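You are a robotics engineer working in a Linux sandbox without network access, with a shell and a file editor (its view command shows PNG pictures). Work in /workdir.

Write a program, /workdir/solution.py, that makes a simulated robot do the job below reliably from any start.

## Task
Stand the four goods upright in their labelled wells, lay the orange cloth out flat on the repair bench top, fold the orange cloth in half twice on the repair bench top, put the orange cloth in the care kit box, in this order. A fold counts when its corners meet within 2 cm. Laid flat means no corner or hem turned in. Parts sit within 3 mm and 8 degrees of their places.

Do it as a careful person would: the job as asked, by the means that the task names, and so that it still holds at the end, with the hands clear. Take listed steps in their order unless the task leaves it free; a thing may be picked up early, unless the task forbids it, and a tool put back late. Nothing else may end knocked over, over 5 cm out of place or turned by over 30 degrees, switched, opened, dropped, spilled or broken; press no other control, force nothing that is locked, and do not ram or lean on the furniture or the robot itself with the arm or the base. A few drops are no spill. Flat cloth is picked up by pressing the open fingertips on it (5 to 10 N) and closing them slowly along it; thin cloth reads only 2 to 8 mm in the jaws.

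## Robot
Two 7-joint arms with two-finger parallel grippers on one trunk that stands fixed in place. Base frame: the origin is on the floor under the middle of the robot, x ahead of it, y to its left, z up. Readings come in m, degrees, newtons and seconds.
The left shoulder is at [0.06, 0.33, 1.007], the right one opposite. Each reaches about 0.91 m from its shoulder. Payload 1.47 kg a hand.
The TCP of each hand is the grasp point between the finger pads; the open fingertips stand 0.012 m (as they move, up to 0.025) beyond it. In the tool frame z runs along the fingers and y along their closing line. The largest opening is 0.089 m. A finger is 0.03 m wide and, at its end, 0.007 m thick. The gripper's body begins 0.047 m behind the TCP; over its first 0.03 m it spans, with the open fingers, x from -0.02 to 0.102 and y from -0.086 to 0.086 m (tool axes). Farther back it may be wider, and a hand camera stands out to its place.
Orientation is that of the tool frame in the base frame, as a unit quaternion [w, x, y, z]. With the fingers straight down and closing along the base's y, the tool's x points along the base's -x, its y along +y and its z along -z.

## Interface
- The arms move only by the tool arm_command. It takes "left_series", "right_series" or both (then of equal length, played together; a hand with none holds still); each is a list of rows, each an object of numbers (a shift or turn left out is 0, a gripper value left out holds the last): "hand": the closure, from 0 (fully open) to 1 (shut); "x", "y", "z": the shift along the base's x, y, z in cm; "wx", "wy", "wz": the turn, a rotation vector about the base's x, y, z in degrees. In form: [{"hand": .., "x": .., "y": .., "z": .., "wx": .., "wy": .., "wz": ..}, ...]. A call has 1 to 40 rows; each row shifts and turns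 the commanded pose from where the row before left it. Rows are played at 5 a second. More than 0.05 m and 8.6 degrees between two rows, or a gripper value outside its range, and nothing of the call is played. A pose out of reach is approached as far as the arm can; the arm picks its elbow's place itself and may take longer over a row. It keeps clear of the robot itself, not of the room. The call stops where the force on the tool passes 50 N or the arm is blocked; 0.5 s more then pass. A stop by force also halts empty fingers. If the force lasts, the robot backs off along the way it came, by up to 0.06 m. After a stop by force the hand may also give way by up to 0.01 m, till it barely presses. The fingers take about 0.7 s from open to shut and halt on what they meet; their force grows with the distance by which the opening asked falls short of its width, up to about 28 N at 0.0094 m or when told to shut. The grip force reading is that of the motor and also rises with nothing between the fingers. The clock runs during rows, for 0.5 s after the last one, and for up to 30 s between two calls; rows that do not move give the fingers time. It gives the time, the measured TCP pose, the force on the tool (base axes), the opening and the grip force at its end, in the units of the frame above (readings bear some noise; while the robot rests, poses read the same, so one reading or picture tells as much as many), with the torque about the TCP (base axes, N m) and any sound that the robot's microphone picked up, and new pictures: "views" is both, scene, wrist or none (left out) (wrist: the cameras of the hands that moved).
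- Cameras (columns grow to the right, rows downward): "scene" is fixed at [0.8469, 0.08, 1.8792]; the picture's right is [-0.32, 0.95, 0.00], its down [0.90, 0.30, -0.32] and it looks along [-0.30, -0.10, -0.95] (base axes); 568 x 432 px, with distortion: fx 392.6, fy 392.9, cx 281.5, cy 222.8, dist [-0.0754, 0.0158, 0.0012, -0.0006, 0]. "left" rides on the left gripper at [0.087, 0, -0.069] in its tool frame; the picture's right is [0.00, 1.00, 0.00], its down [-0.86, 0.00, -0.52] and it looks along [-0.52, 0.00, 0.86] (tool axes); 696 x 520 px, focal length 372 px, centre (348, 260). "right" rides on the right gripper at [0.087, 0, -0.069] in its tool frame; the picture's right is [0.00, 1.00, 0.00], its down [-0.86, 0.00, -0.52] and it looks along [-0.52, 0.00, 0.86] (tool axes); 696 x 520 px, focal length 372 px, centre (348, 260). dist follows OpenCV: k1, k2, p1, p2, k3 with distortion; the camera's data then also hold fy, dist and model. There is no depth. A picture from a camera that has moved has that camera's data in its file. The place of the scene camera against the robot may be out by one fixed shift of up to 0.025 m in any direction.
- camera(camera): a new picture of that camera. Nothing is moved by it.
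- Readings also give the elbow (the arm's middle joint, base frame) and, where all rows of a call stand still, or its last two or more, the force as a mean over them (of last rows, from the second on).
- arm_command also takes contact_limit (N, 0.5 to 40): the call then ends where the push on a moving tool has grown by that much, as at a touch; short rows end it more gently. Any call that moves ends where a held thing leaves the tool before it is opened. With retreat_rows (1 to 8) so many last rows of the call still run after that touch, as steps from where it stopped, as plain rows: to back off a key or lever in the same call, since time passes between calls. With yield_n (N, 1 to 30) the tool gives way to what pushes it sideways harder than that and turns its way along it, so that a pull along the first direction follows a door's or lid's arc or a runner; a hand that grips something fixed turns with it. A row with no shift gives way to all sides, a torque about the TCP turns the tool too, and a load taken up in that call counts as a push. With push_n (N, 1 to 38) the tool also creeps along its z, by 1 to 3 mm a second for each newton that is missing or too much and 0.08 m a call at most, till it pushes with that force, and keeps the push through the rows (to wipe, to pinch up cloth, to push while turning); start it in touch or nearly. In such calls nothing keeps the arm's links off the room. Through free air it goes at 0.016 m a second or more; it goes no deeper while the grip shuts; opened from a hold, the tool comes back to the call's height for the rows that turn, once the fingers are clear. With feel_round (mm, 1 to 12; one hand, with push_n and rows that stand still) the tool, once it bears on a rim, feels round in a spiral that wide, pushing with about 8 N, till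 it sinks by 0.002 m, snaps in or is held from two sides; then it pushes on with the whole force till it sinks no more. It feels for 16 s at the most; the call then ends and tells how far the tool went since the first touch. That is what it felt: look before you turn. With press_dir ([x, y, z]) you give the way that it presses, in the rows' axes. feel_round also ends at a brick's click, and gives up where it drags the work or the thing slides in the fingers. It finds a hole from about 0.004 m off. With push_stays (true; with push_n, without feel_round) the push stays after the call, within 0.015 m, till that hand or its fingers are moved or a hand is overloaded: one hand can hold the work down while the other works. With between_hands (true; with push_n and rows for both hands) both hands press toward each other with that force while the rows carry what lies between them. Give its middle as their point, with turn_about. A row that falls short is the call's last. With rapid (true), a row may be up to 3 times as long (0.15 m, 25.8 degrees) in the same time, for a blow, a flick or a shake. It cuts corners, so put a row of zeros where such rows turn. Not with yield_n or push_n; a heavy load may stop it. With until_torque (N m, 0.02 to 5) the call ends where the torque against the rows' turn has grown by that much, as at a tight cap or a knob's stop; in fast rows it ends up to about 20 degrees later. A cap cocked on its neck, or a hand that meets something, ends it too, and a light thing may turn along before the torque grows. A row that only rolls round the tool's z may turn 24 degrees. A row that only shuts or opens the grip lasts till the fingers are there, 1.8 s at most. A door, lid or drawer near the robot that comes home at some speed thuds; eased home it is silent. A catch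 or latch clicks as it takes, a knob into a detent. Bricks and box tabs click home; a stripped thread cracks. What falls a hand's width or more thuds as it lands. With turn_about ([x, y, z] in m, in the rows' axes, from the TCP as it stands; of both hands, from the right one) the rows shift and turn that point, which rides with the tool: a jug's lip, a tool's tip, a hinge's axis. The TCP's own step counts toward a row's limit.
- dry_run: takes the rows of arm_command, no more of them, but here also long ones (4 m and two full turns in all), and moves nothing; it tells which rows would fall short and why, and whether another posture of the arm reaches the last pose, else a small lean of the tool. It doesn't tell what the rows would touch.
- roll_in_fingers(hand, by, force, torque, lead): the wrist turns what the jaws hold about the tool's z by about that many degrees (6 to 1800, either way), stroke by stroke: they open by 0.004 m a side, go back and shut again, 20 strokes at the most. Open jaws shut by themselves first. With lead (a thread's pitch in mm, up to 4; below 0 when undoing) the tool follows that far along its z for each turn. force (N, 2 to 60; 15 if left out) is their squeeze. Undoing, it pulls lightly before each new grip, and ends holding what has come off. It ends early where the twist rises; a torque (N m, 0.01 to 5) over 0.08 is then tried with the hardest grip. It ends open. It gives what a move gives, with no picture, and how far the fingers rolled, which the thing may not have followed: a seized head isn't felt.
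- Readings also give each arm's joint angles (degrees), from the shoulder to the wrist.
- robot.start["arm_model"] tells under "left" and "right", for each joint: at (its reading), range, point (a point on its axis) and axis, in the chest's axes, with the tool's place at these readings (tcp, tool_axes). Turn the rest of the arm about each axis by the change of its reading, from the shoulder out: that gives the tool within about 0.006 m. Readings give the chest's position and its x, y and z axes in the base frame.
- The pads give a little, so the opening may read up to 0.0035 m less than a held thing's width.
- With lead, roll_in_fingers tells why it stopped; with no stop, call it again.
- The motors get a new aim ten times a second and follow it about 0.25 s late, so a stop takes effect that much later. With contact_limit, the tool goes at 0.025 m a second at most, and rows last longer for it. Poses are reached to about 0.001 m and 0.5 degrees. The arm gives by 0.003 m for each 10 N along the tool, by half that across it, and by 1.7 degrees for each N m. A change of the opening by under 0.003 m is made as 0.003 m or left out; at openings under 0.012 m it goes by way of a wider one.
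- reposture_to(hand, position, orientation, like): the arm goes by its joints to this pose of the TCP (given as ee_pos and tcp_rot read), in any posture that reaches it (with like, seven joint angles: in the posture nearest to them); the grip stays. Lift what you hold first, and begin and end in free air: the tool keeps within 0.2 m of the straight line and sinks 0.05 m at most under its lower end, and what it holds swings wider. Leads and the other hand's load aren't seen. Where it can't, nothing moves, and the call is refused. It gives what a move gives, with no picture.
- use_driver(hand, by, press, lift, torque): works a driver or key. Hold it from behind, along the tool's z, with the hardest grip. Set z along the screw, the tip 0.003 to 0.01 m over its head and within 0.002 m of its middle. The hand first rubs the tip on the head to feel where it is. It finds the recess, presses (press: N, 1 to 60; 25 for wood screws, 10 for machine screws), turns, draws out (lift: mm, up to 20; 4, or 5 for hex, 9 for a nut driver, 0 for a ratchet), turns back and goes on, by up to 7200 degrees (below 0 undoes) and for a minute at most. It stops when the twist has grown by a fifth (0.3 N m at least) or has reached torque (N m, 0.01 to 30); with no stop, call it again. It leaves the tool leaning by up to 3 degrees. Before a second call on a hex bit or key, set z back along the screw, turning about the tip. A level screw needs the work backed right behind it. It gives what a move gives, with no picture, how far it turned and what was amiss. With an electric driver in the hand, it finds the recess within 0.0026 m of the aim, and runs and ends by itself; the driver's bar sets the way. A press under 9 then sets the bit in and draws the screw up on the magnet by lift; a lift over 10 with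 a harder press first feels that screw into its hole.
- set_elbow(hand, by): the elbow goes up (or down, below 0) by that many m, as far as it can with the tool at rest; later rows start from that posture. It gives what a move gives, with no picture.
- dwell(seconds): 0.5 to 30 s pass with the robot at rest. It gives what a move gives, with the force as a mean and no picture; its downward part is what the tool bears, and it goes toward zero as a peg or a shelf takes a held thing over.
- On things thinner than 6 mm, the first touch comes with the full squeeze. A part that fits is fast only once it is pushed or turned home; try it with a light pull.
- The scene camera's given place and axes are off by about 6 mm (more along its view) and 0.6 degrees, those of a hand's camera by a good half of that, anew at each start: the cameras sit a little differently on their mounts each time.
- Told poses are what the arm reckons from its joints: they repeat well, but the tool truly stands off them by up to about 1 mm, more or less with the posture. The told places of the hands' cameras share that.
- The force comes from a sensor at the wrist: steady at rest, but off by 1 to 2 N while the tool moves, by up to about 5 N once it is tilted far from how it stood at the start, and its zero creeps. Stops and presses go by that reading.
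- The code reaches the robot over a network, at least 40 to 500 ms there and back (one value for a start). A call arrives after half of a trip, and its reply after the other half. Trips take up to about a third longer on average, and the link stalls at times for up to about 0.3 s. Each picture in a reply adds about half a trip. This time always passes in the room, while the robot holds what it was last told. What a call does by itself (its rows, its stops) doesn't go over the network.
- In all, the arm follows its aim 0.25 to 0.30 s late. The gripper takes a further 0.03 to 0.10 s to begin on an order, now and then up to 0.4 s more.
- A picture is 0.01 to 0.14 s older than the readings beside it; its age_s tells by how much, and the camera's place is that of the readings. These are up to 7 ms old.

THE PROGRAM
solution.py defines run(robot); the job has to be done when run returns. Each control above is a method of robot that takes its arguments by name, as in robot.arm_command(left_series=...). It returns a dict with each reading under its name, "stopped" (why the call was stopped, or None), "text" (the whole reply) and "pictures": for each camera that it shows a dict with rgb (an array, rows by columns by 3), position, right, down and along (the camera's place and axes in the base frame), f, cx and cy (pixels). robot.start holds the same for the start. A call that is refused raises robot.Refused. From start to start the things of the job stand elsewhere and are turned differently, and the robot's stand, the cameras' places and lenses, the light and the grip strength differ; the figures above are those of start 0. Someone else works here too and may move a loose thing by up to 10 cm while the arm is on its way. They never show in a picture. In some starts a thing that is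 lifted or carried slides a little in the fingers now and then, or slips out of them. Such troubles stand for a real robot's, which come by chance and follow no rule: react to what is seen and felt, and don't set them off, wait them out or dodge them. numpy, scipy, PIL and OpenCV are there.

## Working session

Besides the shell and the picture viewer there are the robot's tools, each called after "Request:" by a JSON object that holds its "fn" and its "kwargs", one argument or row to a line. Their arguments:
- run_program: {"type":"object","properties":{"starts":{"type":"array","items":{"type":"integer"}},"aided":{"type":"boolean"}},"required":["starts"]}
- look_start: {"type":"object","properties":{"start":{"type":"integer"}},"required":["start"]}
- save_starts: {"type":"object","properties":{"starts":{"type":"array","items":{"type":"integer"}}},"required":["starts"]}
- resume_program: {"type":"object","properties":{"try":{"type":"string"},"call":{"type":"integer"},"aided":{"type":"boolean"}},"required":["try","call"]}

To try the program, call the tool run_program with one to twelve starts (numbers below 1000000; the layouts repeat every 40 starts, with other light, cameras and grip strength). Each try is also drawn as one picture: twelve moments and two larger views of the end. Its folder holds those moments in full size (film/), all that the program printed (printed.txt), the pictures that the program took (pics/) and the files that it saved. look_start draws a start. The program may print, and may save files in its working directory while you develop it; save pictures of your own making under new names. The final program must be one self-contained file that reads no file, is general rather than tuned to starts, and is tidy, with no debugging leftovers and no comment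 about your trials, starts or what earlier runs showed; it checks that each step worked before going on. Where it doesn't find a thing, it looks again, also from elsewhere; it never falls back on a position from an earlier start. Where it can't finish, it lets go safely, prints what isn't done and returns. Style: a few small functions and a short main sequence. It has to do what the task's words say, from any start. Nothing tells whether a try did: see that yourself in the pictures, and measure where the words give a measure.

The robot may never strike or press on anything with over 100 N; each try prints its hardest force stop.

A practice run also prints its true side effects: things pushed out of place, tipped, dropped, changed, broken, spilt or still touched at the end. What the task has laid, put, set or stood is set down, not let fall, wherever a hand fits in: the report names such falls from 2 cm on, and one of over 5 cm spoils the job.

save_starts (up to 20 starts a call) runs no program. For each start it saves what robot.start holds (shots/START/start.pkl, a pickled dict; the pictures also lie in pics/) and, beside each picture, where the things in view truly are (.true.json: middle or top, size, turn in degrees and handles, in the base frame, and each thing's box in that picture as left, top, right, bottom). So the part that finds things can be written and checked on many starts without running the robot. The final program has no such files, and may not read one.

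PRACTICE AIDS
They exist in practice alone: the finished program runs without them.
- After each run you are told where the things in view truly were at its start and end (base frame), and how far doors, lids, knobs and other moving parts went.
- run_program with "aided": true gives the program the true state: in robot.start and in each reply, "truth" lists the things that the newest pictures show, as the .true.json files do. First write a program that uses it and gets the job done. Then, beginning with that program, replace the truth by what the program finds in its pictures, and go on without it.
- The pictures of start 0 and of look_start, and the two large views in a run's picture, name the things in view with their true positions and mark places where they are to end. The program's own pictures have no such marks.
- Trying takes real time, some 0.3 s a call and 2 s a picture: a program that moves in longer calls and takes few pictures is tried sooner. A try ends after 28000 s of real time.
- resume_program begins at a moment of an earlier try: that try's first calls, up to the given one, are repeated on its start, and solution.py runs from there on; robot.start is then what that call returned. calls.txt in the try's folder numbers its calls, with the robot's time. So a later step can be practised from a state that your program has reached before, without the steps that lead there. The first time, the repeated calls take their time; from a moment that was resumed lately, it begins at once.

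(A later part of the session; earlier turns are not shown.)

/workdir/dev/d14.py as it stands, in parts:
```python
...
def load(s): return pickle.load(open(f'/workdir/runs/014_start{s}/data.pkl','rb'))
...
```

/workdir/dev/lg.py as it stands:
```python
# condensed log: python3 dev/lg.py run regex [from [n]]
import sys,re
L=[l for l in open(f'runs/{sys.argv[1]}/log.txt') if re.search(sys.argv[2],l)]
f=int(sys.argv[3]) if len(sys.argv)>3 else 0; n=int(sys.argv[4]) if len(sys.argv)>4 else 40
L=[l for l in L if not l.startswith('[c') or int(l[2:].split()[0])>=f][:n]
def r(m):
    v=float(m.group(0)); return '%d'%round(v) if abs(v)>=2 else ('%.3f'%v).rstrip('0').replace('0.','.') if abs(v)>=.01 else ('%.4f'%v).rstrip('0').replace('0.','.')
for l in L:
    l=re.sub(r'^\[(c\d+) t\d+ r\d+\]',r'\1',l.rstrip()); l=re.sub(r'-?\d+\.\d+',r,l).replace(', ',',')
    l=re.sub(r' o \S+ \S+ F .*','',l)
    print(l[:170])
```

```bash
cd /workdir; cat src/core.py; cat src/main.py; cat dev/dbg.py; cat dev/t1.py
```

```text
from contextlib import suppress
from itertools import product

import cv2
import numpy as np
from scipy.ndimage import map_coordinates
from scipy.optimize import least_squares
from scipy.spatial.transform import Rotation as Rot

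HANDS = ('left', 'right')
OTHER = {'left': 'right', 'right': 'left'}
SIGN = {'left': 1, 'right': -1}
UP = np.array([0.0, 0.0, 1.0])
FINGERS_DOWN = np.diag([1.0, -1.0, -1.0])
OPEN = 0.089        # largest opening of the jaws
TIP = 0.025         # from the TCP to the ends of the nearly shut fingers
BENCH_Z = 0.76
FRONT, BACK = 0.475, 0.87   # the edges of the bench top


class Trouble(Exception):
    """A step did not go as planned."""


# ---------------------------------------------------------------- geometry

def unit(v):
    return np.asarray(v, float) / max(np.linalg.norm(v), 1e-9)


def wrap(degrees, period=360):
    return (degrees + period / 2) % period - period / 2


def bearing(v):
    return float(np.degrees(np.arctan2(v[1], v[0])))


def heading(degrees):
    return np.array([np.cos(np.radians(degrees)), np.sin(np.radians(degrees))])


def above(xy, height):
    return np.array([xy[0], xy[1], BENCH_Z + height])


def turn(rotvec):
    return cv2.Rodrigues(np.radians(np.array(rotvec, float)))[0]


def fingertip(opening):
    """How far the fingertips stand beyond the TCP."""
    return np.sqrt(0.055 ** 2 - (opening / 2 - 0.009) ** 2) - 0.03


def climb(score, start, steps, halvings):
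    """Coordinate search for the highest score; returns it with its parameters."""
    best, place = score(start), np.array(start, float)
    for size in 0.5 ** np.arange(halvings + 1):
        before = -np.inf
        while best > before:
            before = best
            for step in size * np.r_[steps, -steps]:
                while (value := score(place + step)) > best:
                    best, place = value, place + step
    return best, place


def attitude(yaw, lean=(0.0, 0.0)):
    """Tool axes: camera on the side `yaw`, fingers swung from straight down toward the level vector `lean`."""
    return turn([lean[1], -lean[0], 0]) @ turn(UP * yaw) @ FINGERS_DOWN


def yaw_and_lean(axes):
    lean = unit(axes[:2, 2]) * np.degrees(np.arccos(np.clip(-axes[2, 2], -1, 1)))
    return bearing(turn([-lean[1], lean[0], 0]) @ axes[:, 0]), lean


# ---------------------------------------------------------------- pictures

def project(pic, points):
    d = np.asarray(points, float) - pic['position']
    depth = np.maximum(d @ pic['along'], 1e-3)
    x, y = d @ pic['right'] / depth, d @ pic['down'] / depth
    if 'dist' in pic:
        k1, k2, p1, p2, k3 = pic['dist']
        r = x * x + y * y
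        s = 1 + r * (k1 + r * (k2 + r * k3))
        x, y = x * s + 2 * p1 * x * y + p2 * (r + 2 * x * x), y * s + p1 * (r + 2 * y * y) + 2 * p2 * x * y
    return np.stack([pic['cx'] + pic['f'] * x, pic['cy'] + pic.get('fy', pic['f']) * y], -1)


def remounted(pic, error):
    """The picture with its camera shifted along its own axes and rolled about its view."""
    axes = np.array([pic['right'], pic['down'], pic['along']]).T
    right, down, _ = (axes @ turn(UP * error[3])).T
    return dict(pic, position=pic['position'] + axes @ error[:3], right=right, down=down)


class Plan:
    """A picture redrawn as a map of a level plane; rows run along x, columns along y."""

    def __init__(self, pic, low, high, height=0.0, step=0.001):
        self.low, self.step = np.array(low, float), step
        x, y = np.meshgrid(np.arange(low[0], high[0], step), np.arange(low[1], high[1], step), indexing='ij')
        self.uv = project(pic, np.stack([x, y, np.full_like(x, BENCH_Z + height)], -1)).astype(np.float32)
        self.rgb = self.redraw(pic['rgb'])

    def redraw(self, image):
        return cv2.remap(image, self.uv[..., 0], self.uv[..., 1], cv2.INTER_LINEAR)

    def place(self, pixels):
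        return self.low + np.asarray(pixels, float)[..., ::-1] * self.step


def balanced(pic):
    """The picture without its colour cast, judged by the dark grey of the bench top."""
    seen = Plan(pic, (0.5, -0.6), (0.85, 0.7), step=0.005).rgb.reshape(-1, 3).astype(float)
    seen = seen[seen.min(1) > 15]
    if len(seen) < 500:
        return pic['rgb']
    grey = seen[seen.max(1) <= np.percentile(seen.max(1), 30)]
    gain = np.clip([1.015, 1, 1.09] / np.median(grey / grey[:, 1:2], 0), 0.88, 1.12)
    return np.clip(pic['rgb'] * np.where(pic['rgb'] < 250, gain, 1), 0, 255).astype(np.uint8)


def colour_mask(rgb, name):
    """Where the picture has that colour. Glare shifts warm hues to yellow, but keeps their ratio of blue to green."""
    rgb = cv2.GaussianBlur(rgb.astype(np.float32) / 255, (0, 0), 0.7)
    hue, saturation, value = cv2.split(cv2.cvtColor(rgb, cv2.COLOR_RGB2HSV))
    pale, glare = rgb[..., 2] / (rgb[..., 1] + 1e-6), value > 0.95
    amid_orange = cv2.blur(np.float32((abs(hue - 22) < 14) & (saturation > 0.47)), (61, 61)) > 0.05
    low, high, test = {
        'orange': (8, 31 + 31 * glare, np.where(glare, pale < 0.66, (saturation > 0.47) & (value > 0.2))),
        'yellow': (43, 66, pale < np.where(amid_orange, 0.4, 0.58)),
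        'wood': (30, 62, (pale > 0.62) & (saturation > 0.13) & (value > 0.35)),
        'red': (-14, 14, saturation > 0.4),
        'green': (100, 170, saturation > 0.3),
        'blue': (178, 226, (saturation > 0.42) & (value > 0.22))}[name]
    return (((hue - low) % 360 < high - low) & (value > 0.14) & test).astype(np.uint8)


def disc(size):
    return cv2.getStructuringElement(cv2.MORPH_ELLIPSE, (size, size))


def outlines(mask):
    found = cv2.findContours(mask, cv2.RETR_EXTERNAL, cv2.CHAIN_APPROX_NONE)[0]
    return [c[:, 0] for c in sorted(found, key=cv2.contourArea, reverse=True)]


def area(polygon):
    return cv2.contourArea(np.asarray(polygon, np.float32))


# ---------------------------------------------------------------- arms

class Rig:
    """The robot with its newest readings, moved by absolute poses."""

    def __init__(self, robot):
        self.robot, self.last = robot, robot.start
        chest = np.array(robot.start['chest position'])
        self.shoulder = {h: chest + robot.start['arm_model'][h]['point'][0] for h in HANDS}
        self.rest = {h: (self.shoulder[h] + [0.35, 0.13 * SIGN[h], 0.05], attitude(0, (5, 0))) for h in HANDS}
        self.mount = {h: np.zeros(4) for h in HANDS}
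        self.closure = dict.fromkeys(HANDS, 0)

    def pose(self, hand):
        w, x, y, z = self.last[hand + '_tcp_rot']
        return np.array(self.last[hand + '_ee_pos']), Rot.from_quat([x, y, z, w]).as_matrix()

    def tip(self, hand):
        position, axes = self.pose(hand)
        return position + TIP * axes[:, 2]

    def yaw(self, hand):
        return self.unwound(hand, *self.pose(hand))[3]

    def opening(self, hand):
        return self.last[hand + '_opening']

    def holds(self, hand):
        return self.closure[hand] == 1 and self.opening(hand) > 0.0008

    def force(self, hand):
        return np.array(self.last[hand + '_ft_force'])

    def azimuth(self, hand, point):
        return bearing(np.asarray(point)[:2] - self.shoulder[hand][:2])

    def stretch(self, hand, position, axes):
        """How far the arm is extended in this pose; 1 is straight."""
        wrist = position - 0.247 * axes[:, 2] - self.shoulder[hand]
        along = wrist @ axes[:, 2]
        return np.hypot(along, np.linalg.norm(wrist - along * axes[:, 2]) - 0.076) / 0.649

    def reaching(self, hand, tip, yaw, lean=(0.0, 0.0), limit=0.975):
        """The pose with the fingertips at `tip`, leaning outward no more than the arm's reach demands."""
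        outward = heading(self.azimuth(hand, tip))
        for extra in range(62):
            axes = attitude(yaw, np.asarray(lean) + extra * outward)
            position = tip - TIP * axes[:, 2]
            if self.stretch(hand, position, axes) < limit:
                break
        return position, axes

    def unwound(self, hand, position, axes):
        """A pose as x, y, z, yaw, lean; between two of these the last joint never crosses its stop."""
        yaw, lean = yaw_and_lean(axes)
        ahead = self.azimuth(hand, position - 0.247 * axes[:, 2])
        return np.r_[position, ahead + wrap(yaw - ahead), lean]

    def command(self, series, **options):
        self.last = self.robot.arm_command(**{h + '_series': rows for h, rows in series.items()}, **options)
        self.closure.update({h: row['hand'] for h, rows in series.items() for row in rows if 'hand' in row})
        trace(self, series, options)  #D
        return self.last['stopped']

    def rows(self, paths, step):
        """Rows that take each hand through its poses, all hands in step, easing in and out."""
        knots = {h: np.array([self.unwound(h, *p) for p in [self.pose(h), *poses]]) for h, poses in paths.items()}
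        legs = np.array([np.diff(k, axis=0) for k in knots.values()])
        cost = np.maximum(np.linalg.norm(legs[..., :3], axis=2) / step,
                          np.linalg.norm(legs[..., 3:], axis=2) / 7.0).max(0) + 1e-6
        marks = np.r_[0, np.cumsum(cost)]
        pace = np.r_[0.3, 0.7, np.ones(int(np.ceil(marks[-1] - 2))), 0.7, 0.3] if marks[-1] > 1 else np.ones(2)
        times = np.r_[0, np.cumsum(pace)] / pace.sum() * marks[-1]
        series = {}
        for hand, k in knots.items():
            way = np.stack([np.interp(times, marks, column) for column in k.T], 1)
            axes = Rot.from_matrix([attitude(w[3], w[4:]) for w in way])
            steps = np.c_[100 * np.diff(way[:, :3], axis=0), (axes[1:] * axes[:-1].inv()).as_rotvec(degrees=True)]
            series[hand] = steps
        parts = np.ceil(np.max([np.linalg.norm(s[:, 3:], axis=1) for s in series.values()], 0) / 8.5 + 1e-9).astype(int)
        return {h: [dict(zip(('x', 'y', 'z', 'wx', 'wy', 'wz'), map(float, row)))
                    for row in np.repeat(s / parts[:, None], parts, 0)] for h, s in series.items()}

    def move(self, paths, step=0.045, opening=None, slack=0.012, **options):
        """Takes each hand in `paths` through its list of poses; tells whether a touch that was asked for ended it."""
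        series = self.rows(paths, step)
        if opening is not None:
            for rows in series.values():
                rows[0]['hand'] = closure(opening)
        for first in range(0, max(map(len, series.values())), 40):
            stopped = self.command({h: rows[first:first + 40] for h, rows in series.items()}, **options)
            if stopped and 'as was asked' in stopped:
                return True
            if stopped:
                raise Trouble(stopped)
        if any(np.linalg.norm(self.pose(h)[0] - poses[-1][0]) > slack for h, poses in paths.items()):
            raise Trouble('a pose is out of reach')
        return False

    def view(self, hand, xy, height, yaw, lean=0, opening=OPEN):
        """A picture with the fingertips at a height over a place, leaning toward the camera's side."""
        self.park(OTHER[hand])
        self.move({hand: [self.reaching(hand, above(xy, height), yaw, lean * heading(yaw))]}, opening=opening, slack=0.1)
        return self.picture(hand)

    def raised(self, hand, pose, height):
        """The pose with its fingertips at least that high."""
        tip = pose[0] + TIP * pose[1][:, 2]
        return self.reaching(hand, above(tip, max(height, tip[2] - BENCH_Z)), *yaw_and_lean(pose[1]))

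    def shift(self, hand, by, **options):
        position, axes = self.pose(hand)
        return self.move({hand: [(position + by, axes)]}, **options)

    def park(self, *hands):
        away = [h for h in hands if np.linalg.norm(self.pose(h)[0] - self.rest[h][0]) > 0.01]
        if away:
            self.move({h: [self.raised(h, self.pose(h), 0.14), self.rest[h]] for h in away}, slack=np.inf)
        for hand in away:
            if np.abs(self.last[hand + '_joint angles'][:5:2]).max() > 45:
                self.untwist(hand)

    def untwist(self, hand):
        """Goes to the rest pose with the camera on the far side and the joints in the middle of their range."""
        position, axes = self.rest[hand]
        x, y, z, w = Rot.from_matrix(axes).as_quat()
        self.last = self.robot.reposture_to(hand=hand, position=position.tolist(), orientation=[w, x, y, z],
                                            like=[0, -17, 0, 125, 0, 55, 0])
        log('untwist', hand, self.last[hand + '_joint angles'])  #D

    def grip(self, hands, opening, rows=3):
        self.command({h: [{'hand': closure(opening)}] + [{}] * (rows - 1) for h in hands})

    def picture(self, hand):
        pic = dict(self.robot.camera(camera=hand)['pictures'][hand])
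        return remounted(dict(pic, rgb=balanced(pic)), self.mount[hand])


def closure(opening):
    return float(np.clip(1 - opening / OPEN, 0, 1))

# ---------------------------------------------------------------- the job

def let_go_safely(rig):
    """Lowers whatever the hands hold till it rests on something, opens them and takes them clear."""
    holding = [h for h in HANDS if rig.holds(h)]
    with suppress(Trouble, rig.robot.Refused):
        if holding:
            rig.move({h: [rig.reaching(h, above(rig.tip(h), 0.02), *yaw_and_lean(rig.pose(h)[1]))] for h in holding}, contact_limit=3)
    for hand in HANDS:
        with suppress(Trouble, rig.robot.Refused):
            if rig.closure[hand] == 1 or rig.tip(hand)[2] < BENCH_Z + 0.12:
                release(rig, hand, 0.014 if rig.opening(hand) > 0.006 else 0.05)
    with suppress(Trouble, rig.robot.Refused):
        rig.park(*HANDS)


def persist(step, tries, rig, *arguments):
    """Runs a step, and again with the hands freed if it goes wrong; tells whether it worked."""
    for _ in range(tries):
        try:
            step(rig, *arguments)
            return True
        except (Trouble, rig.robot.Refused) as trouble:
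            log('TROUBLE', step.__name__, trouble)  #D
            reason = trouble
            let_go_safely(rig)
    print(f"Not done: {step.__name__.replace('_', ' ')} ({reason})")
    return False
import time as _time, json as _json
_T0=_time.time(); _N=[0]; _RIG=[None]
def _fmt(a):
    if isinstance(a,(np.ndarray,list,tuple)):
        try: return str(np.round(np.array(a,float),4).tolist())
        except Exception: return str(a)
    if isinstance(a,(float,np.floating)): return '%.4f'%a
    return str(a)
def log(*a):
    t=_RIG[0].last.get('time_s',0) if _RIG[0] else 0
    with open('log.txt','a') as f: f.write('[c%d t%.0f r%.0f] '%(_N[0],t,_time.time()-_T0)+' '.join(_fmt(x) for x in a)+'\n')
def truth(rig,name):
    for t in rig.last.get('truth') or []:
        if name in t['name']: return t
    return {}
def trace(rig,series,options):
    r=rig.last; _RIG[0]=rig
    with open('trace.txt','a') as f:
        f.write('c%d t%.1f n%d %s '%(_N[0],r['time_s'],max(map(len,series.values())),options)+' '.join('%s %s o%s F%s q%s'%(h[0],r[h+'_ee_pos'],r[h+'_opening'],r[h+'_ft_force'],[int(v) for v in r[h+'_joint angles']]) for h in series)+' '+str(truth(rig,'cloth').get('own_corners',''))+'\n')
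    if r['stopped']: log('STOP',r['stopped'][:100])
    for k in r:
        if 'reach' in k or 'sound' in k or 'short' in k or 'heard' in k: log('NOTE',k,r[k])
class Counted:
    def __init__(s,r):
        s._r=r; s.start=dict(r.start); s.Refused=r.Refused; note_truth(r.start)
        if 'arm_model' not in s.start:
            import pickle; s.start['arm_model']=pickle.load(open('/workdir/shots/0/start.pkl','rb'))['arm_model']
    def __getattr__(s,k):
        f=getattr(s._r,k)
        def g(**kw):
            _N[0]+=1
            r=f(**kw); note_truth(r)
            return r
        return g
def snap(tag,plan,marks=(),lines=(),rig=None,outline=None):
    o=np.ascontiguousarray(plan.rgb.copy())
    px=lambda q:tuple(int(round(v)) for v in ((np.array(q[:2])-plan.low)/plan.step)[::-1])
    for l in lines: cv2.polylines(o,[np.array([px(q) for q in l])],False,(255,255,255),1)
    for q in marks: cv2.drawMarker(o,px(q),(0,255,0),cv2.MARKER_CROSS,10,1)
    if rig is not None:
        c=truth(rig,'cloth')
        for k,q in enumerate(c.get('own_corners',[])):
            cv2.circle(o,px(q),3,(0,255,255),1);cv2.putText(o,str(k),px(q),0,0.5,(0,255,255))
        if c: log(tag,'true',mm(c['own_corners']),'open',c['lies_open'],'top',c['top_z'])
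        _pickle.dump(dict(outline=outline,truth=c,low=plan.low,rgb=cv2.imencode('.png',plan.rgb)[1]),open('o_%03d.pkl'%_N[0],'wb'))
    cv2.imwrite('o_%03d_%s.png'%(_N[0],tag),o[...,::-1])
import pickle as _pickle
_TR={}
def note_truth(r):
    for t in r.get('truth') or []:
        if 'centre' in t: _TR[t['name']]=dict(t,call=_N[0])
def tr(name):
    return next((t for n,t in _TR.items() if name in n),None)
def keep(rig,hand,pics):
    if _TR: _pickle.dump(dict(pics=pics,truth=dict(_TR),hand=hand),open('look_%03d.pkl'%_N[0],'wb'))
def log_good(rig,good,tag,pose=None):
    pose=pose or good.pose; t=tr(good.name); s='%s %s %.2f'%(tag,good.name,getattr(good,'score',0))
    mm=lambda v:str([round(float(1000*x),1) for x in v])
    if pose is not None:
        mid=pose[0]+pose[1][:,2]*good.length/2
        s+=' tilt %d'%np.degrees(np.arccos(min(1,pose[1][2,2])))
        s+=(' err '+mm(mid-t['centre'])) if t else ' at '+mm(mid)
        if t and not good.round: s+=' yawerr %.1f'%wrap(bearing(pose[1][:,1])-t['yaw'],180)
    if t:
        s+=' true %s tilt %d%s'%(t['centre'],t['tilt'],'' if t['call']==_N[0] else ' OLD')
        b=tr('care kit')
        if b and tag in('over well','touch','felt','released'):
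            d=np.array(t['centre'])-above(in_box(np.r_[b['centre'][:2],b['yaw']+90],good.well),FLOOR+good.length/2)
            if abs(d[:2]).max()<0.03: s+=' WELL '+mm(d)
    if 'sees' not in tag: s+=' o %.4f %.4f F %s'%(rig.opening('left'),rig.opening('right'),rig.force('left'))
    log(s)
_DROP=set()
def fumble(rig,hand,good):
    # practice only: puts the good down tipped over, to exercise the recovery
    if good.name in _DROP and hand=='left':
        _DROP.discard(good.name)
        b=_BENCH[0]; sp=free_spots(rig,b,good); s=sp[int(rig.last['time_s']*10)%len(sp)]
        if int(rig.last['time_s']*10)%3==0: s=in_box(b.box,(-0.035,0))
        carry(rig,hand,rig.reaching(hand,above(s,0.1),*yaw_and_lean(turn([15,-10,0])@rig.pose(hand)[1])),b.obstacles(good))
        rig.grip([hand],OPEN,3); good.pose=None
        raise Trouble('practice drop')
_BENCH=[None]
def mm(a):
    a=np.array(a,float).reshape(-1,3)-[0,0,BENCH_Z]
    return ' '.join('%d,%d,%d'%tuple(np.round(1000*p)) for p in a)
def log_cloth(rig,tag,hands):
    c=truth(rig,'cloth')
    if c: log(tag,mm(c['own_corners']),'| tips',mm([rig.tip(h) for h in hands]),'o',*[rig.opening(h) for h in hands])
P=dict(sweep1=0,sweep2=0.03,inset2=0.012,sweep3=0.03,inset3=0.012,high=0.1,moves=14,left=9,stop=True)
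import os
START=int(os.getcwd().split('start')[-1].split('_')[0]) if 'start' in os.getcwd() else 0
def run(robot):
    rig, bench = Rig(Counted(robot)), Bench()
    v=START//40%2
    P.update([dict(),dict(sweep1=0.015,sweep2=0.0,sweep3=0.015,high=0.14)][v])
    try:
        for h in HANDS: rig.untwist(h)
        persist(check_cameras, 2, rig, bench)
        bench.lane = bench.box[1] - 0.102 - 0.185
        persist(fold_and_pack_cloth, 6, rig, bench)
        rig.park(*HANDS)
    except Exception as e:
        import traceback; log(traceback.format_exc()[-700:])
```

```bash
cd /workdir; cat dev/mos.py; ls runs/018_start24; python3 dev/mos.py runs/018_start24/o_*_cloth.png runs/018_start27/o_*_cloth.png -c 6 -s 0.8; python3 -c "
import cv2;print(cv2.imread('v/m.png').shape)"
```

```text
import sys
from PIL import Image, ImageDraw
import argparse
ap=argparse.ArgumentParser(); ap.add_argument('files',nargs='+'); ap.add_argument('-c',type=int,default=3); ap.add_argument('-s',type=float,default=1); ap.add_argument('-o',default='v/m.png'); ap.add_argument('-b',default=None)
a=ap.parse_args()
ims=[Image.open(f).convert('RGB') for f in a.files]
if a.b: ims=[i.crop(tuple(map(int,a.b.split(',')))) for i in ims]
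ims=[i.resize((int(i.width*a.s),int(i.height*a.s)),Image.LANCZOS) for i in ims]
w=max(i.width for i in ims);h=max(i.height for i in ims)
c=min(a.c,len(ims))
W=Image.new('RGB',(w*c,h*((len(ims)+c-1)//c)))
for k,i in enumerate(ims):
    ImageDraw.Draw(i).text((3,3),'/'.join(a.files[k].replace('pics/','').split('/')[-2:]),fill=(255,255,0))
    W.paste(i,(w*(k%c),h*(k//c)))
W.save(a.o)
calls.txt
film
film.png
log.txt
o_013.pkl
o_013_cloth.png
o_029.pkl
o_029_cloth.png
o_041.pkl
o_041_cloth.png
o_056.pkl
o_056_cloth.png
o_069.pkl
o_069_cloth.png
o_082.pkl
o_082_cloth.png
o_095.pkl
o_095_cloth.png
o_108.pkl
o_108_cloth.png
o_122.pkl
o_122_cloth.png
pics
printed.txt
solution.py
trace.txt
(1272, 3360, 3)
```

View /workdir/v/m.png

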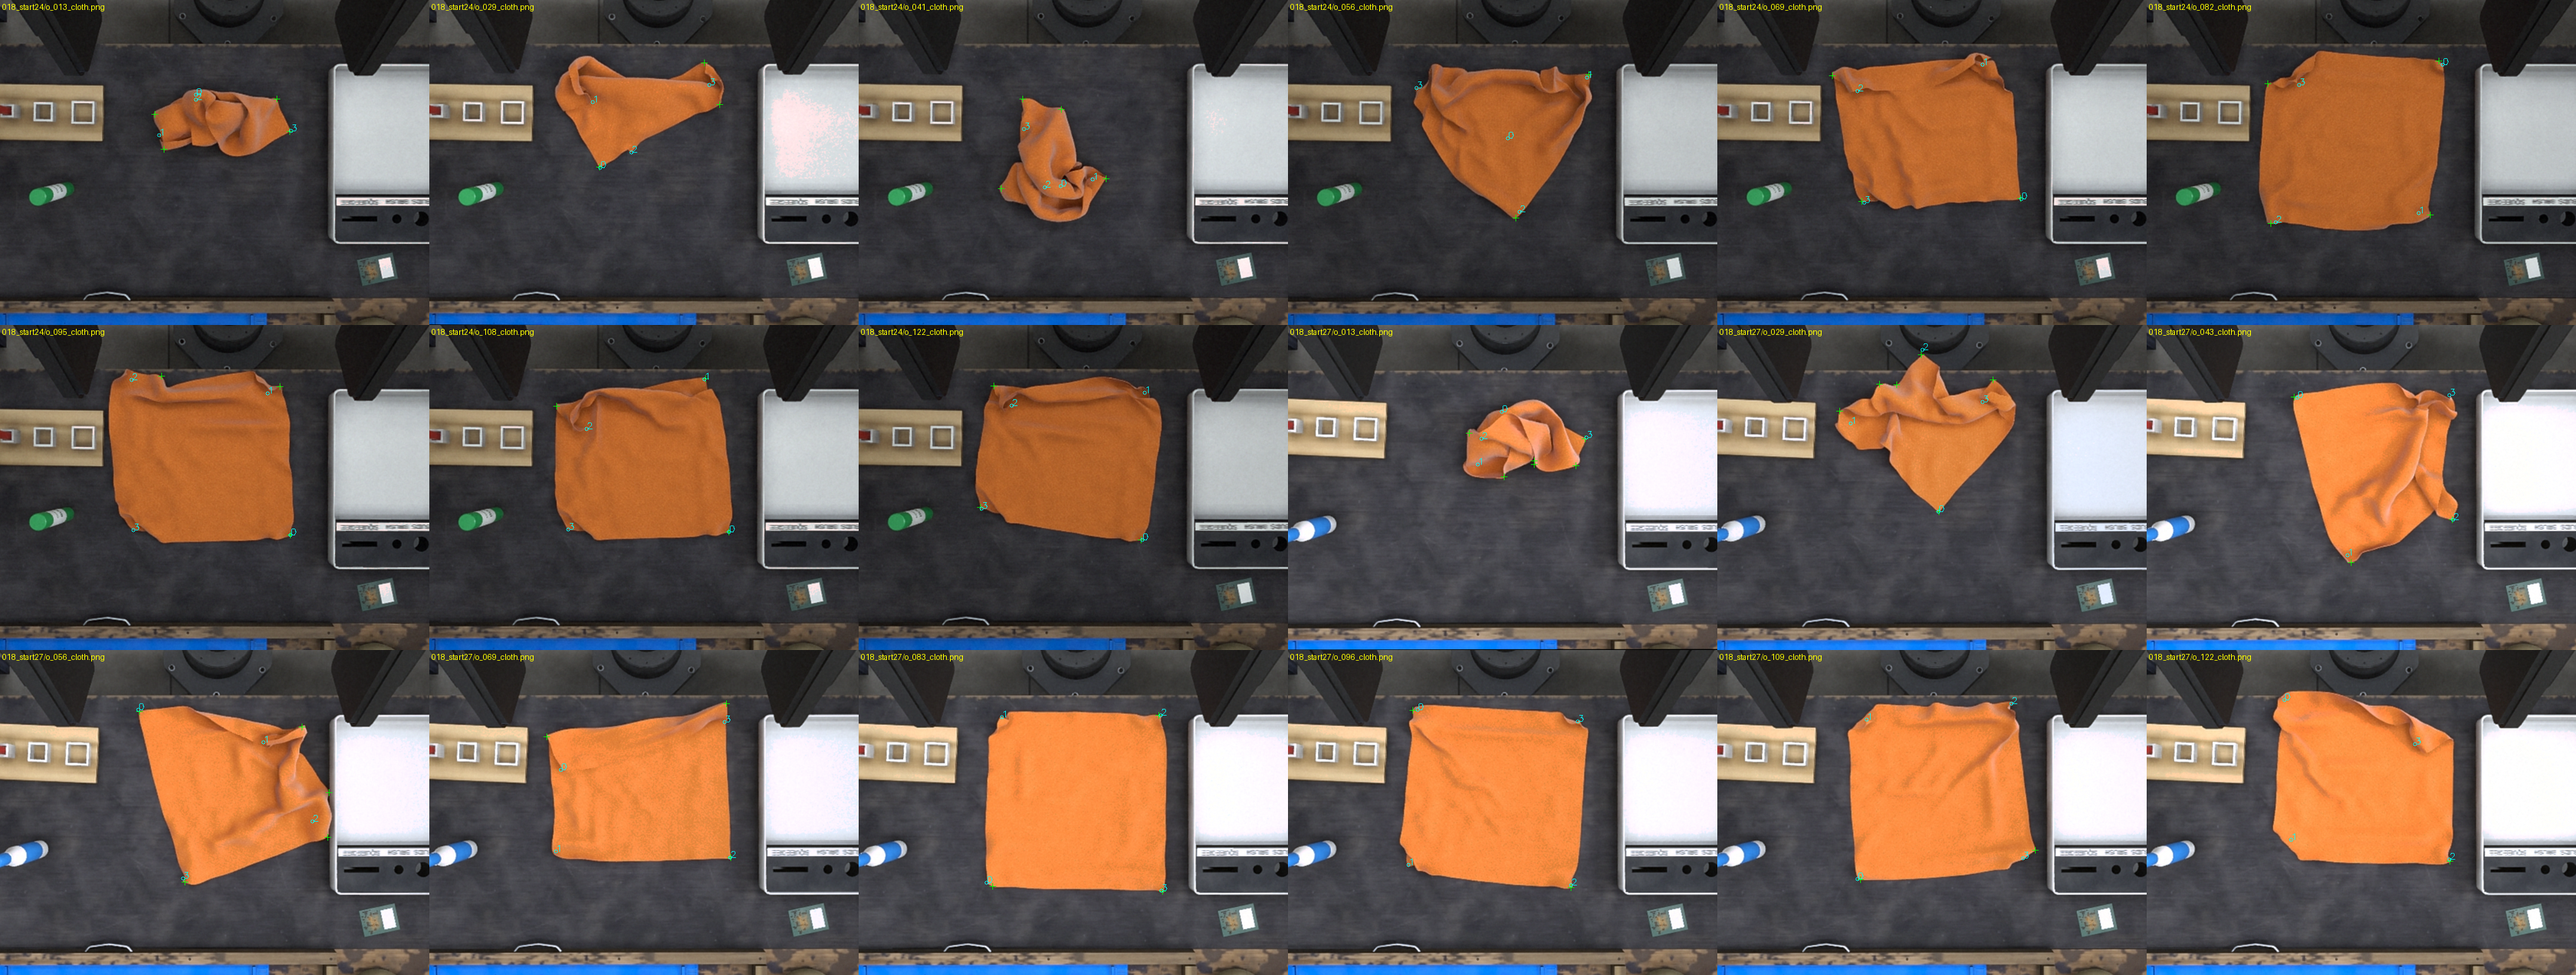

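```bash
cd /workdir; python3 dev/mos.py runs/018_start32/o_*_cloth.png runs/018_start64/o_*_cloth.png runs/018_start67/o_*_cloth.png runs/018_start72/o_*_cloth.png -c 9 -s 0.6 -b 120,40,580,460; for s in 24 27 32; do python3 dev/lg.py 018_start$s 'true|shape|taut|TROUBLE|STOP' | cut -c1-150; done
```

```text
c13 cloth true 554,-89,1 620,-149,1 562,-89,22 613,66,1 open .2 top .83
c13 shape 0 .203 [-91,-229,-84,-233,-208,-190]
c22 taut .237 .75 .0024 .0036
c29 cloth true 673,-130,3 566,-142,15 648,-79,1 538,48,23 open .31 top .805
c29 shape 0 .325 [-46,-145,-69,-218,-169,-143]
c31 STOP stopped in row 2 (left hand): the force on the tool changed by as much as was asked (hand on the oth
c33 STOP stopped in row 28 (left hand): the force on the tool passed its limit at 53 N (the readings are from
c33 TROUBLE fold_and_pack_cloth stopped in row 28 (left hand): the force on the tool passed its limit at 53 N (the readings are from after the stop) (
c34 STOP stopped in row 1 (right hand): the force on the tool changed by as much as was asked (hand on the ot
c41 cloth true 703,-79,1 692,-27,35 705,-105,1 610,-139,1 open .22 top .824
c41 shape 0 .231 [-105,-132,-162,-209,-241,-196]
c49 taut .199 1.8 .0027 .0036
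c56 cloth true 625,-50,1 526,79,23 745,-31,1 543,-199,4 open .54 top .792
c56 shape 0 .561 [-38,-216,-38,-29,-118,-127]
c62 taut .22 5 .0024 .0024
c69 cloth true 724,87,2 505,24,16 548,-180,3 730,-169,5 open .72 top .787
c69 shape 0 .761 [-32,-79,-29,-58,-97,-43]
c75 taut .221 .95 .002 .0027
c82 cloth true 505,74,6 747,35,1 762,-198,1 538,-160,16 open .89 top .777
c82 shape 0 .923 [-6,-64,-28,-40,-27,-70]
c88 taut .218 4 .0024 .0024
c95 cloth true 742,65,8 511,28,22 489,-194,27 734,-191,2 open .86 top .787
c95 shape 0 .9 [-16,-53,-26,-48,-74,-28]
c101 taut .195 2 .0036 .0024
c108 cloth true 737,80,7 488,40,10 569,-152,11 733,-182,4 open .76 top .796
c108 shape 0 .799 [-43,-92,-25,-38,-78,-62]
c115 taut .233 5 .004 .0032
c122 cloth true 750,54,7 510,58,17 531,-159,10 699,-208,7 open .77 top .796
c122 shape 0 .812 [-23,-91,-21,-61,-73,-62]
c129 taut .238 3 .0024 .0027
c13 cloth true 541,-11,1 627,-50,1 585,-44,78 583,127,1 open .2 top .84
c13 shape 0 .191 [-149,-223,-112,-195,-238,-228]
c22 taut .197 .85 .0032 .0028
c29 cloth true 704,1,1 560,-142,1 440,-25,-9 525,73,31 open .44 top .801
c29 shape 0 .462 [-114,-108,-76,-79,-117,-153]
c36 taut .198 2 .0032 .0016
c43 cloth true 518,-114,17 775,-32,24 717,140,1 514,134,4 open .65 top .794
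c43 shape 0 .674 [-39,-6,-106,-91,-97,-83]
c49 taut .236 3 .002 .002
c56 cloth true 497,-134,1 550,70,29 679,150,1 772,-61,14 open .72 top .791
c56 shape 0 .747 [-22,.,-48,-107,-93,-41]
c62 taut .238 1.8 .0024 .0016
c69 cloth true 595,-145,2 728,-153,16 738,131,6 517,122,16 open .75 top .793
c69 shape 0 .781 [4,-92,-6,-39,-38,-52]
c76 taut .251 3 .002 .0024
c83 cloth true 779,-151,1 509,-126,12 506,133,4 792,134,10 open .96 top .772
c83 shape 0 .993 [-30,-16,-8,-3,-20,-21]
c89 taut .236 1.2 .0024 .0024
c96 cloth true 497,-148,19 750,-163,5 783,102,10 516,113,15 open .91 top .779
c96 shape 0 .954 [-3,-36,-22,-31,-43,-23]
c102 taut .23 3 .0024 .0024
c109 cloth true 773,-131,1 513,-116,10 487,120,14 739,139,1 open .9 top .778
c109 shape 0 .923 [-22,-49,1.,-42,-30,-48]
c115 taut .21 3 .0024 .0028
c122 cloth true 481,-135,21 709,-124,1 741,134,11 553,78,1 open .83 top .787
c122 shape 0 .863 [-4,-21,-46,-90,-93,-25]
c128 taut .236 1.65 .002 .0032
c13 cloth true 531,28,1 569,-66,1 527,19,2 613,170,1 open .24 top .812
c13 shape 0 .23 [-56,-194,-75,-255,-192,-166]
c19 taut .111 7 .0028 .0032
c26 cloth true 775,128,5 766,-81,1 518,-38,1 510,109,1 open .58 top .796
c26 shape 0 .602 [-140,-28,-83,-23,-90,-94]
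c35 taut .234 1.75 .0021 .0023
c42 cloth true 497,175,10 533,-64,10 780,-99,9 779,182,19 open .97 top .779
c42 shape 0 .997 [-3,-43,-4,-9,-12,-29]
c49 taut .25 2 .0028 .0028
c56 cloth true 783,187,5 761,-69,1 495,-94,13 493,184,3 open .97 top .775
c56 shape 0 1.008 [-7,-5,-35,-7,-34,-6]
c63 taut .251 4 .0032 .0021
c70 cloth true 783,186,6 767,-74,1 506,-86,13 506,173,1 open .96 top .78
c70 shape 0 1.004 [-5,-34,-14,-25,-37,-18]
c77 taut .252 1.15 .0023 .0023
c84 cloth true 498,192,10 517,-45,10 764,-97,1 762,167,22 open .94 top .782
c84 shape 0 .982 [-22,-36,-17,-24,-19,-52]
c98 taut .366 2 .0037 .0023
c105 cloth true 520,229,13 623,39,1 504,-146,1 679,41,23 open .51 top .786
c105 shape 0 .529 [61,-248,83,-246,-53,-39]
c112 taut .237 2 .0028 .0032
c119 cloth true 775,190,13 733,-64,1 476,-83,17 497,178,1 open .93 top .78
c119 shape 0 .972 [-13,4,-44,-24,-58,1.]
c125 taut .213 1.2 .0023 .0028
c132 cloth true 488,157,12 538,-81,17 775,-123,3 771,138,5 open .92 top .782
c132 shape 0 .95 [-10,-48,-28,-9,-10,-60]
c138 taut .224 .9 .0023 .0023
```

View /workdir/v/m.png

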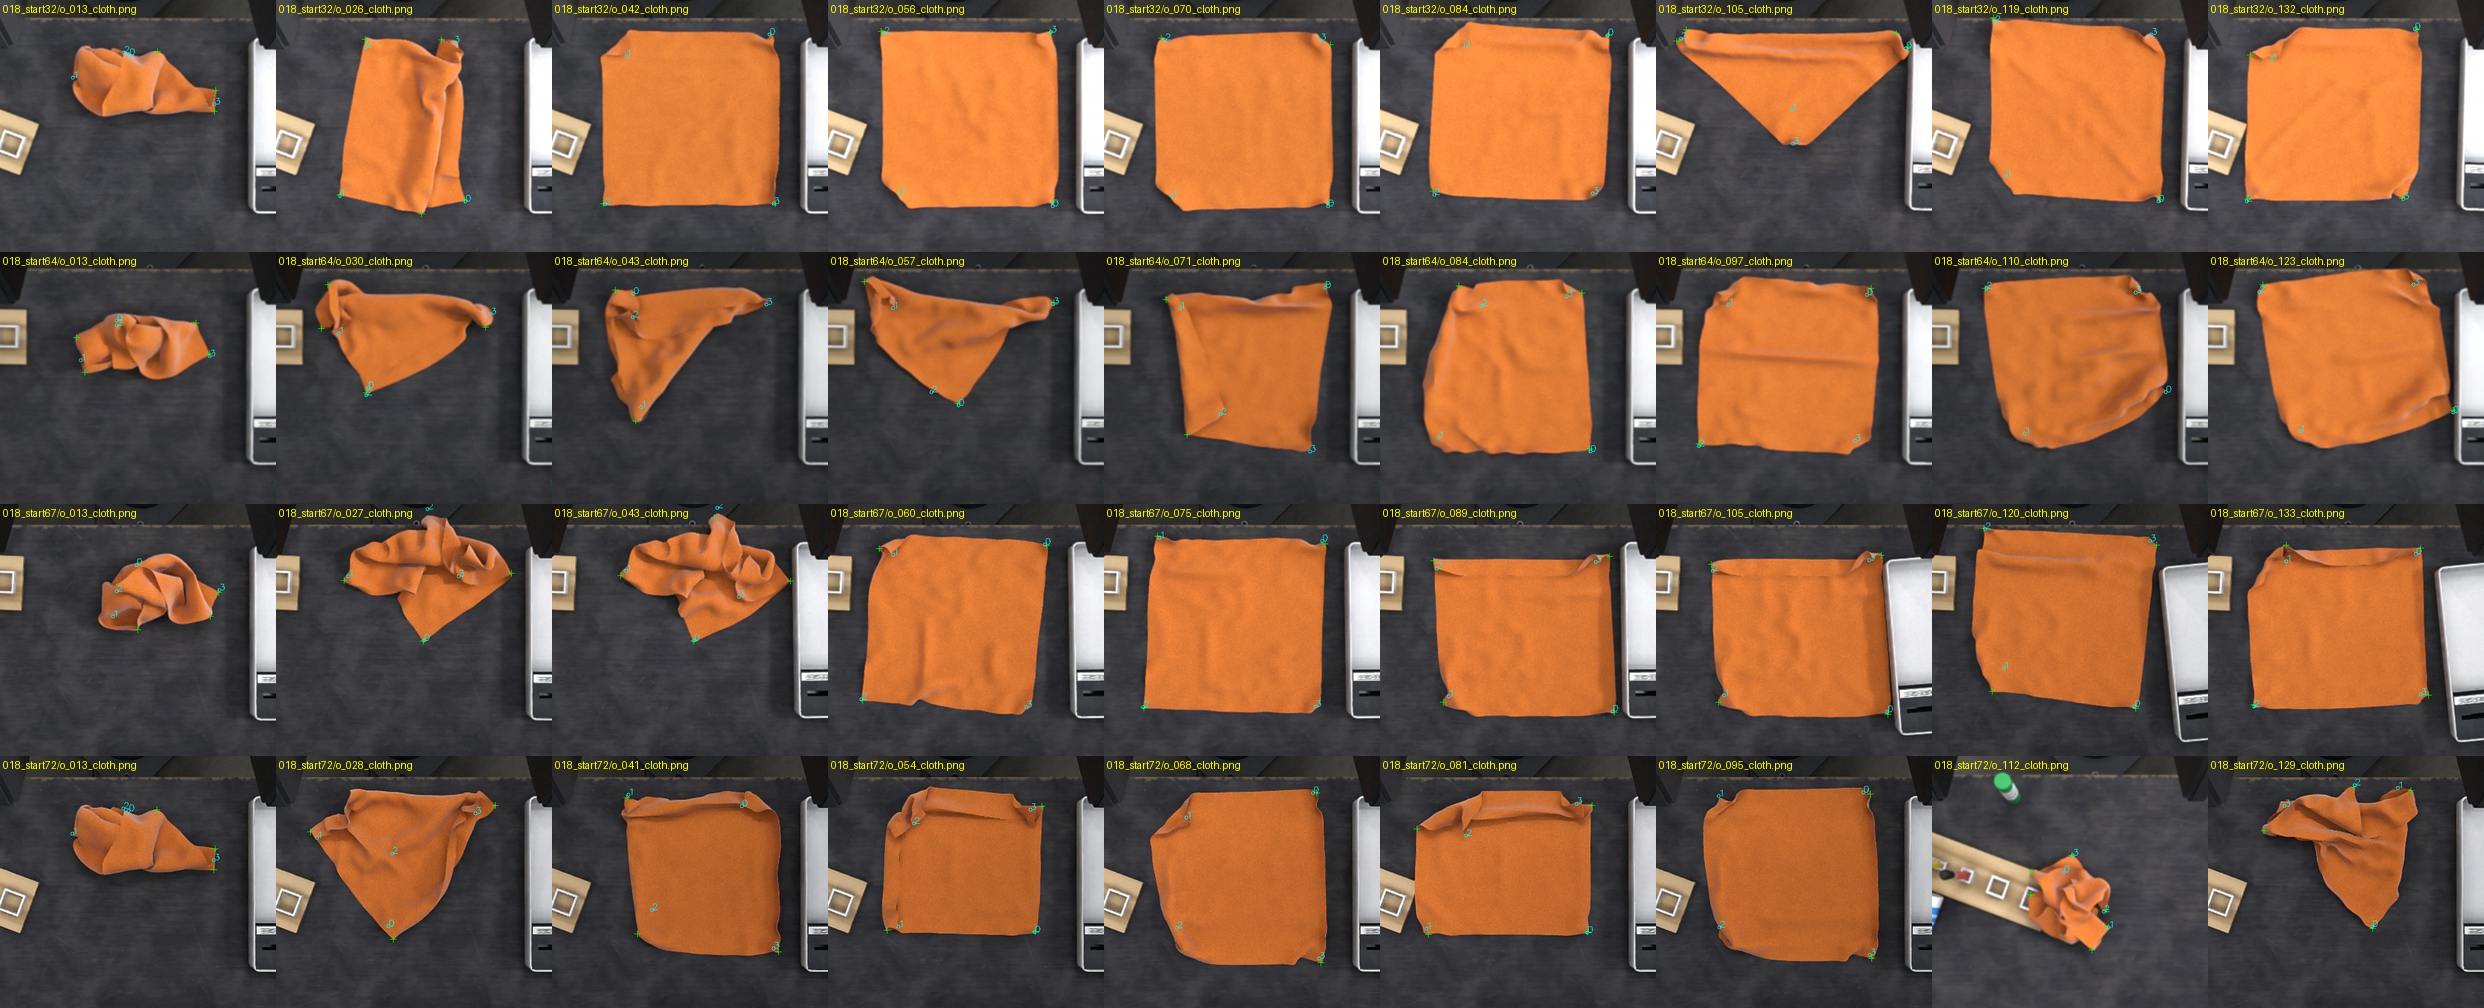

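```bash
cd /workdir
python3 -c "
import pickle;print(pickle.load(open('runs/018_start32/o_042.pkl','rb'))['truth'])"; sed -n 38,45p runs/018_start32/calls.txt | cut -c1-200; cat b.sh build.py; sed -n 1,60p src/goods.py
```

```text
{'name': 'orange cloth', 'centre': [0.637, 0.044, 0.762], 'corners': [[0.78, -0.099, 0.769], [0.779, 0.182, 0.779], [0.497, 0.175, 0.77], [0.506, -0.074, 0.761]], 'top_z': 0.779, 'own_corners': [[0.497, 0.175, 0.77], [0.533, -0.064, 0.77], [0.78, -0.099, 0.769], [0.779, 0.182, 0.779]], 'lies_open': 0.97}
38 111.0 s arm_command
39 113.2 s arm_command
40 116.0 s arm_command
41 119.0 s arm_command
42 119.6 s camera
43 125.6 s arm_command
44 128.1 s arm_command
45 130.9 s arm_command
#!/bin/sh
cd /workdir && python3 build.py src/core.py src/see.py src/goods.py src/cloth.py src/main.py "$@"
import sys,re
args=sys.argv[1:]
final='--final' in args
files=[a for a in args if not a.startswith('--')]
parts=[open(f).read().strip('\n') for f in files]
if final:
    s='\n\n\n'.join(parts)+'\n'
    s=''.join(l for l in s.splitlines(True) if not l.rstrip().endswith('#D'))
else:
    s='\n\n\n'.join(parts[:1]+[open('dev/dbg.py').read()]+parts[1:])+'\n'
open('solution.py','w').write(s)
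compile(s,'solution.py','exec')
# ---------------------------------------------------------------- looking round

class Bench:
    """What is known of the things on the bench."""

    def __init__(self):
        self.goods, self.box = the_goods(), None
        self.clutter = np.zeros((0, 3))     # points on the cloth and on the stand
        self.stand_home = None              # (x, y, yaw) where the stand belongs
        self.lane = 0.0                     # y of the middle of the free part of the bench
        self.folds = None                   # how often the cloth is folded; None till it has lain flat

    def obstacles(self, good=None):
        walls = np.clip(heading(np.arange(0, 360, 3)).T * 2, -1, 1) * BOX
        back = np.linspace(above((BACK + 0.01, -0.6), 0.05), above((BACK + 0.01, 0.6), 0.05), 60)
        return np.concatenate([self.clutter, back, np.insert(in_box(self.box, walls), 2, BENCH_Z + RIM, 1)]
                              + [g.surface() for g in self.goods if g is not good and g.pose])

    def seat(self, good):
        return above(in_box(self.box, good.well), FLOOR), turn(UP * self.box[2])

    def is_seated(self, good):
        return (good.pose is not None and good.pose[1][2, 2] > 0.95
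                and np.linalg.norm((good.pose[0] - self.seat(good)[0]) / [0.012, 0.012, 0.014]) < 1)


def look_for_box(rig, bench, opening=OPEN):
    """Finds the box from above; goods that stood in it are taken to have moved with it."""
    seated = [good for good in bench.goods if bench.is_seated(good)]
    for y in (0.28 if bench.box is None else bench.box[1], 0.1, 0.45):
        pic = rig.view('left', (0.64, y), 0.33, 0, 28, opening)
        box = find_box(pic, rough_box(pic))
        if box is not None:
            bench.box = box
            for good in seated:
                good.pose = bench.seat(good)
            return
    raise Trouble('the box is not in view')


def check_cameras(rig, bench):
    """Calibrates both hand cameras over the white floor of the box."""
    look_for_box(rig, bench)
    for hand in HANDS:
        spot = in_box(bench.box, (-0.045, 0))
        yaw = rig.azimuth(hand, spot)
        low = rig.reaching(hand, above(spot - 0.02 * heading(yaw), 0.06), yaw, 31 * heading(yaw))
        rig.move({hand: [rig.raised(hand, low, 0.14), low]}, opening=0.06)
        calibrate(rig, hand, rig.picture(hand))
        rig.park(hand)


def look_for_clutter(rig, bench):
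    """Maps the cloth and the stand from above."""
    plan = Plan(rig.view('right', (0.6, bench.box[1] - 0.36), 0.35, 0, 25), (0.48, -0.7), (0.83, bench.box[1]), 0.005, 0.006)
    bench.clutter = np.concatenate([
        np.insert(plan.place(np.argwhere(cv2.morphologyEx(colour_mask(plan.rgb, name), cv2.MORPH_OPEN, disc(3)))[:, ::-1]),
                  2, BENCH_Z + height, 1) for name, height in (('orange', 0.06), ('wood', 0.015))])
```

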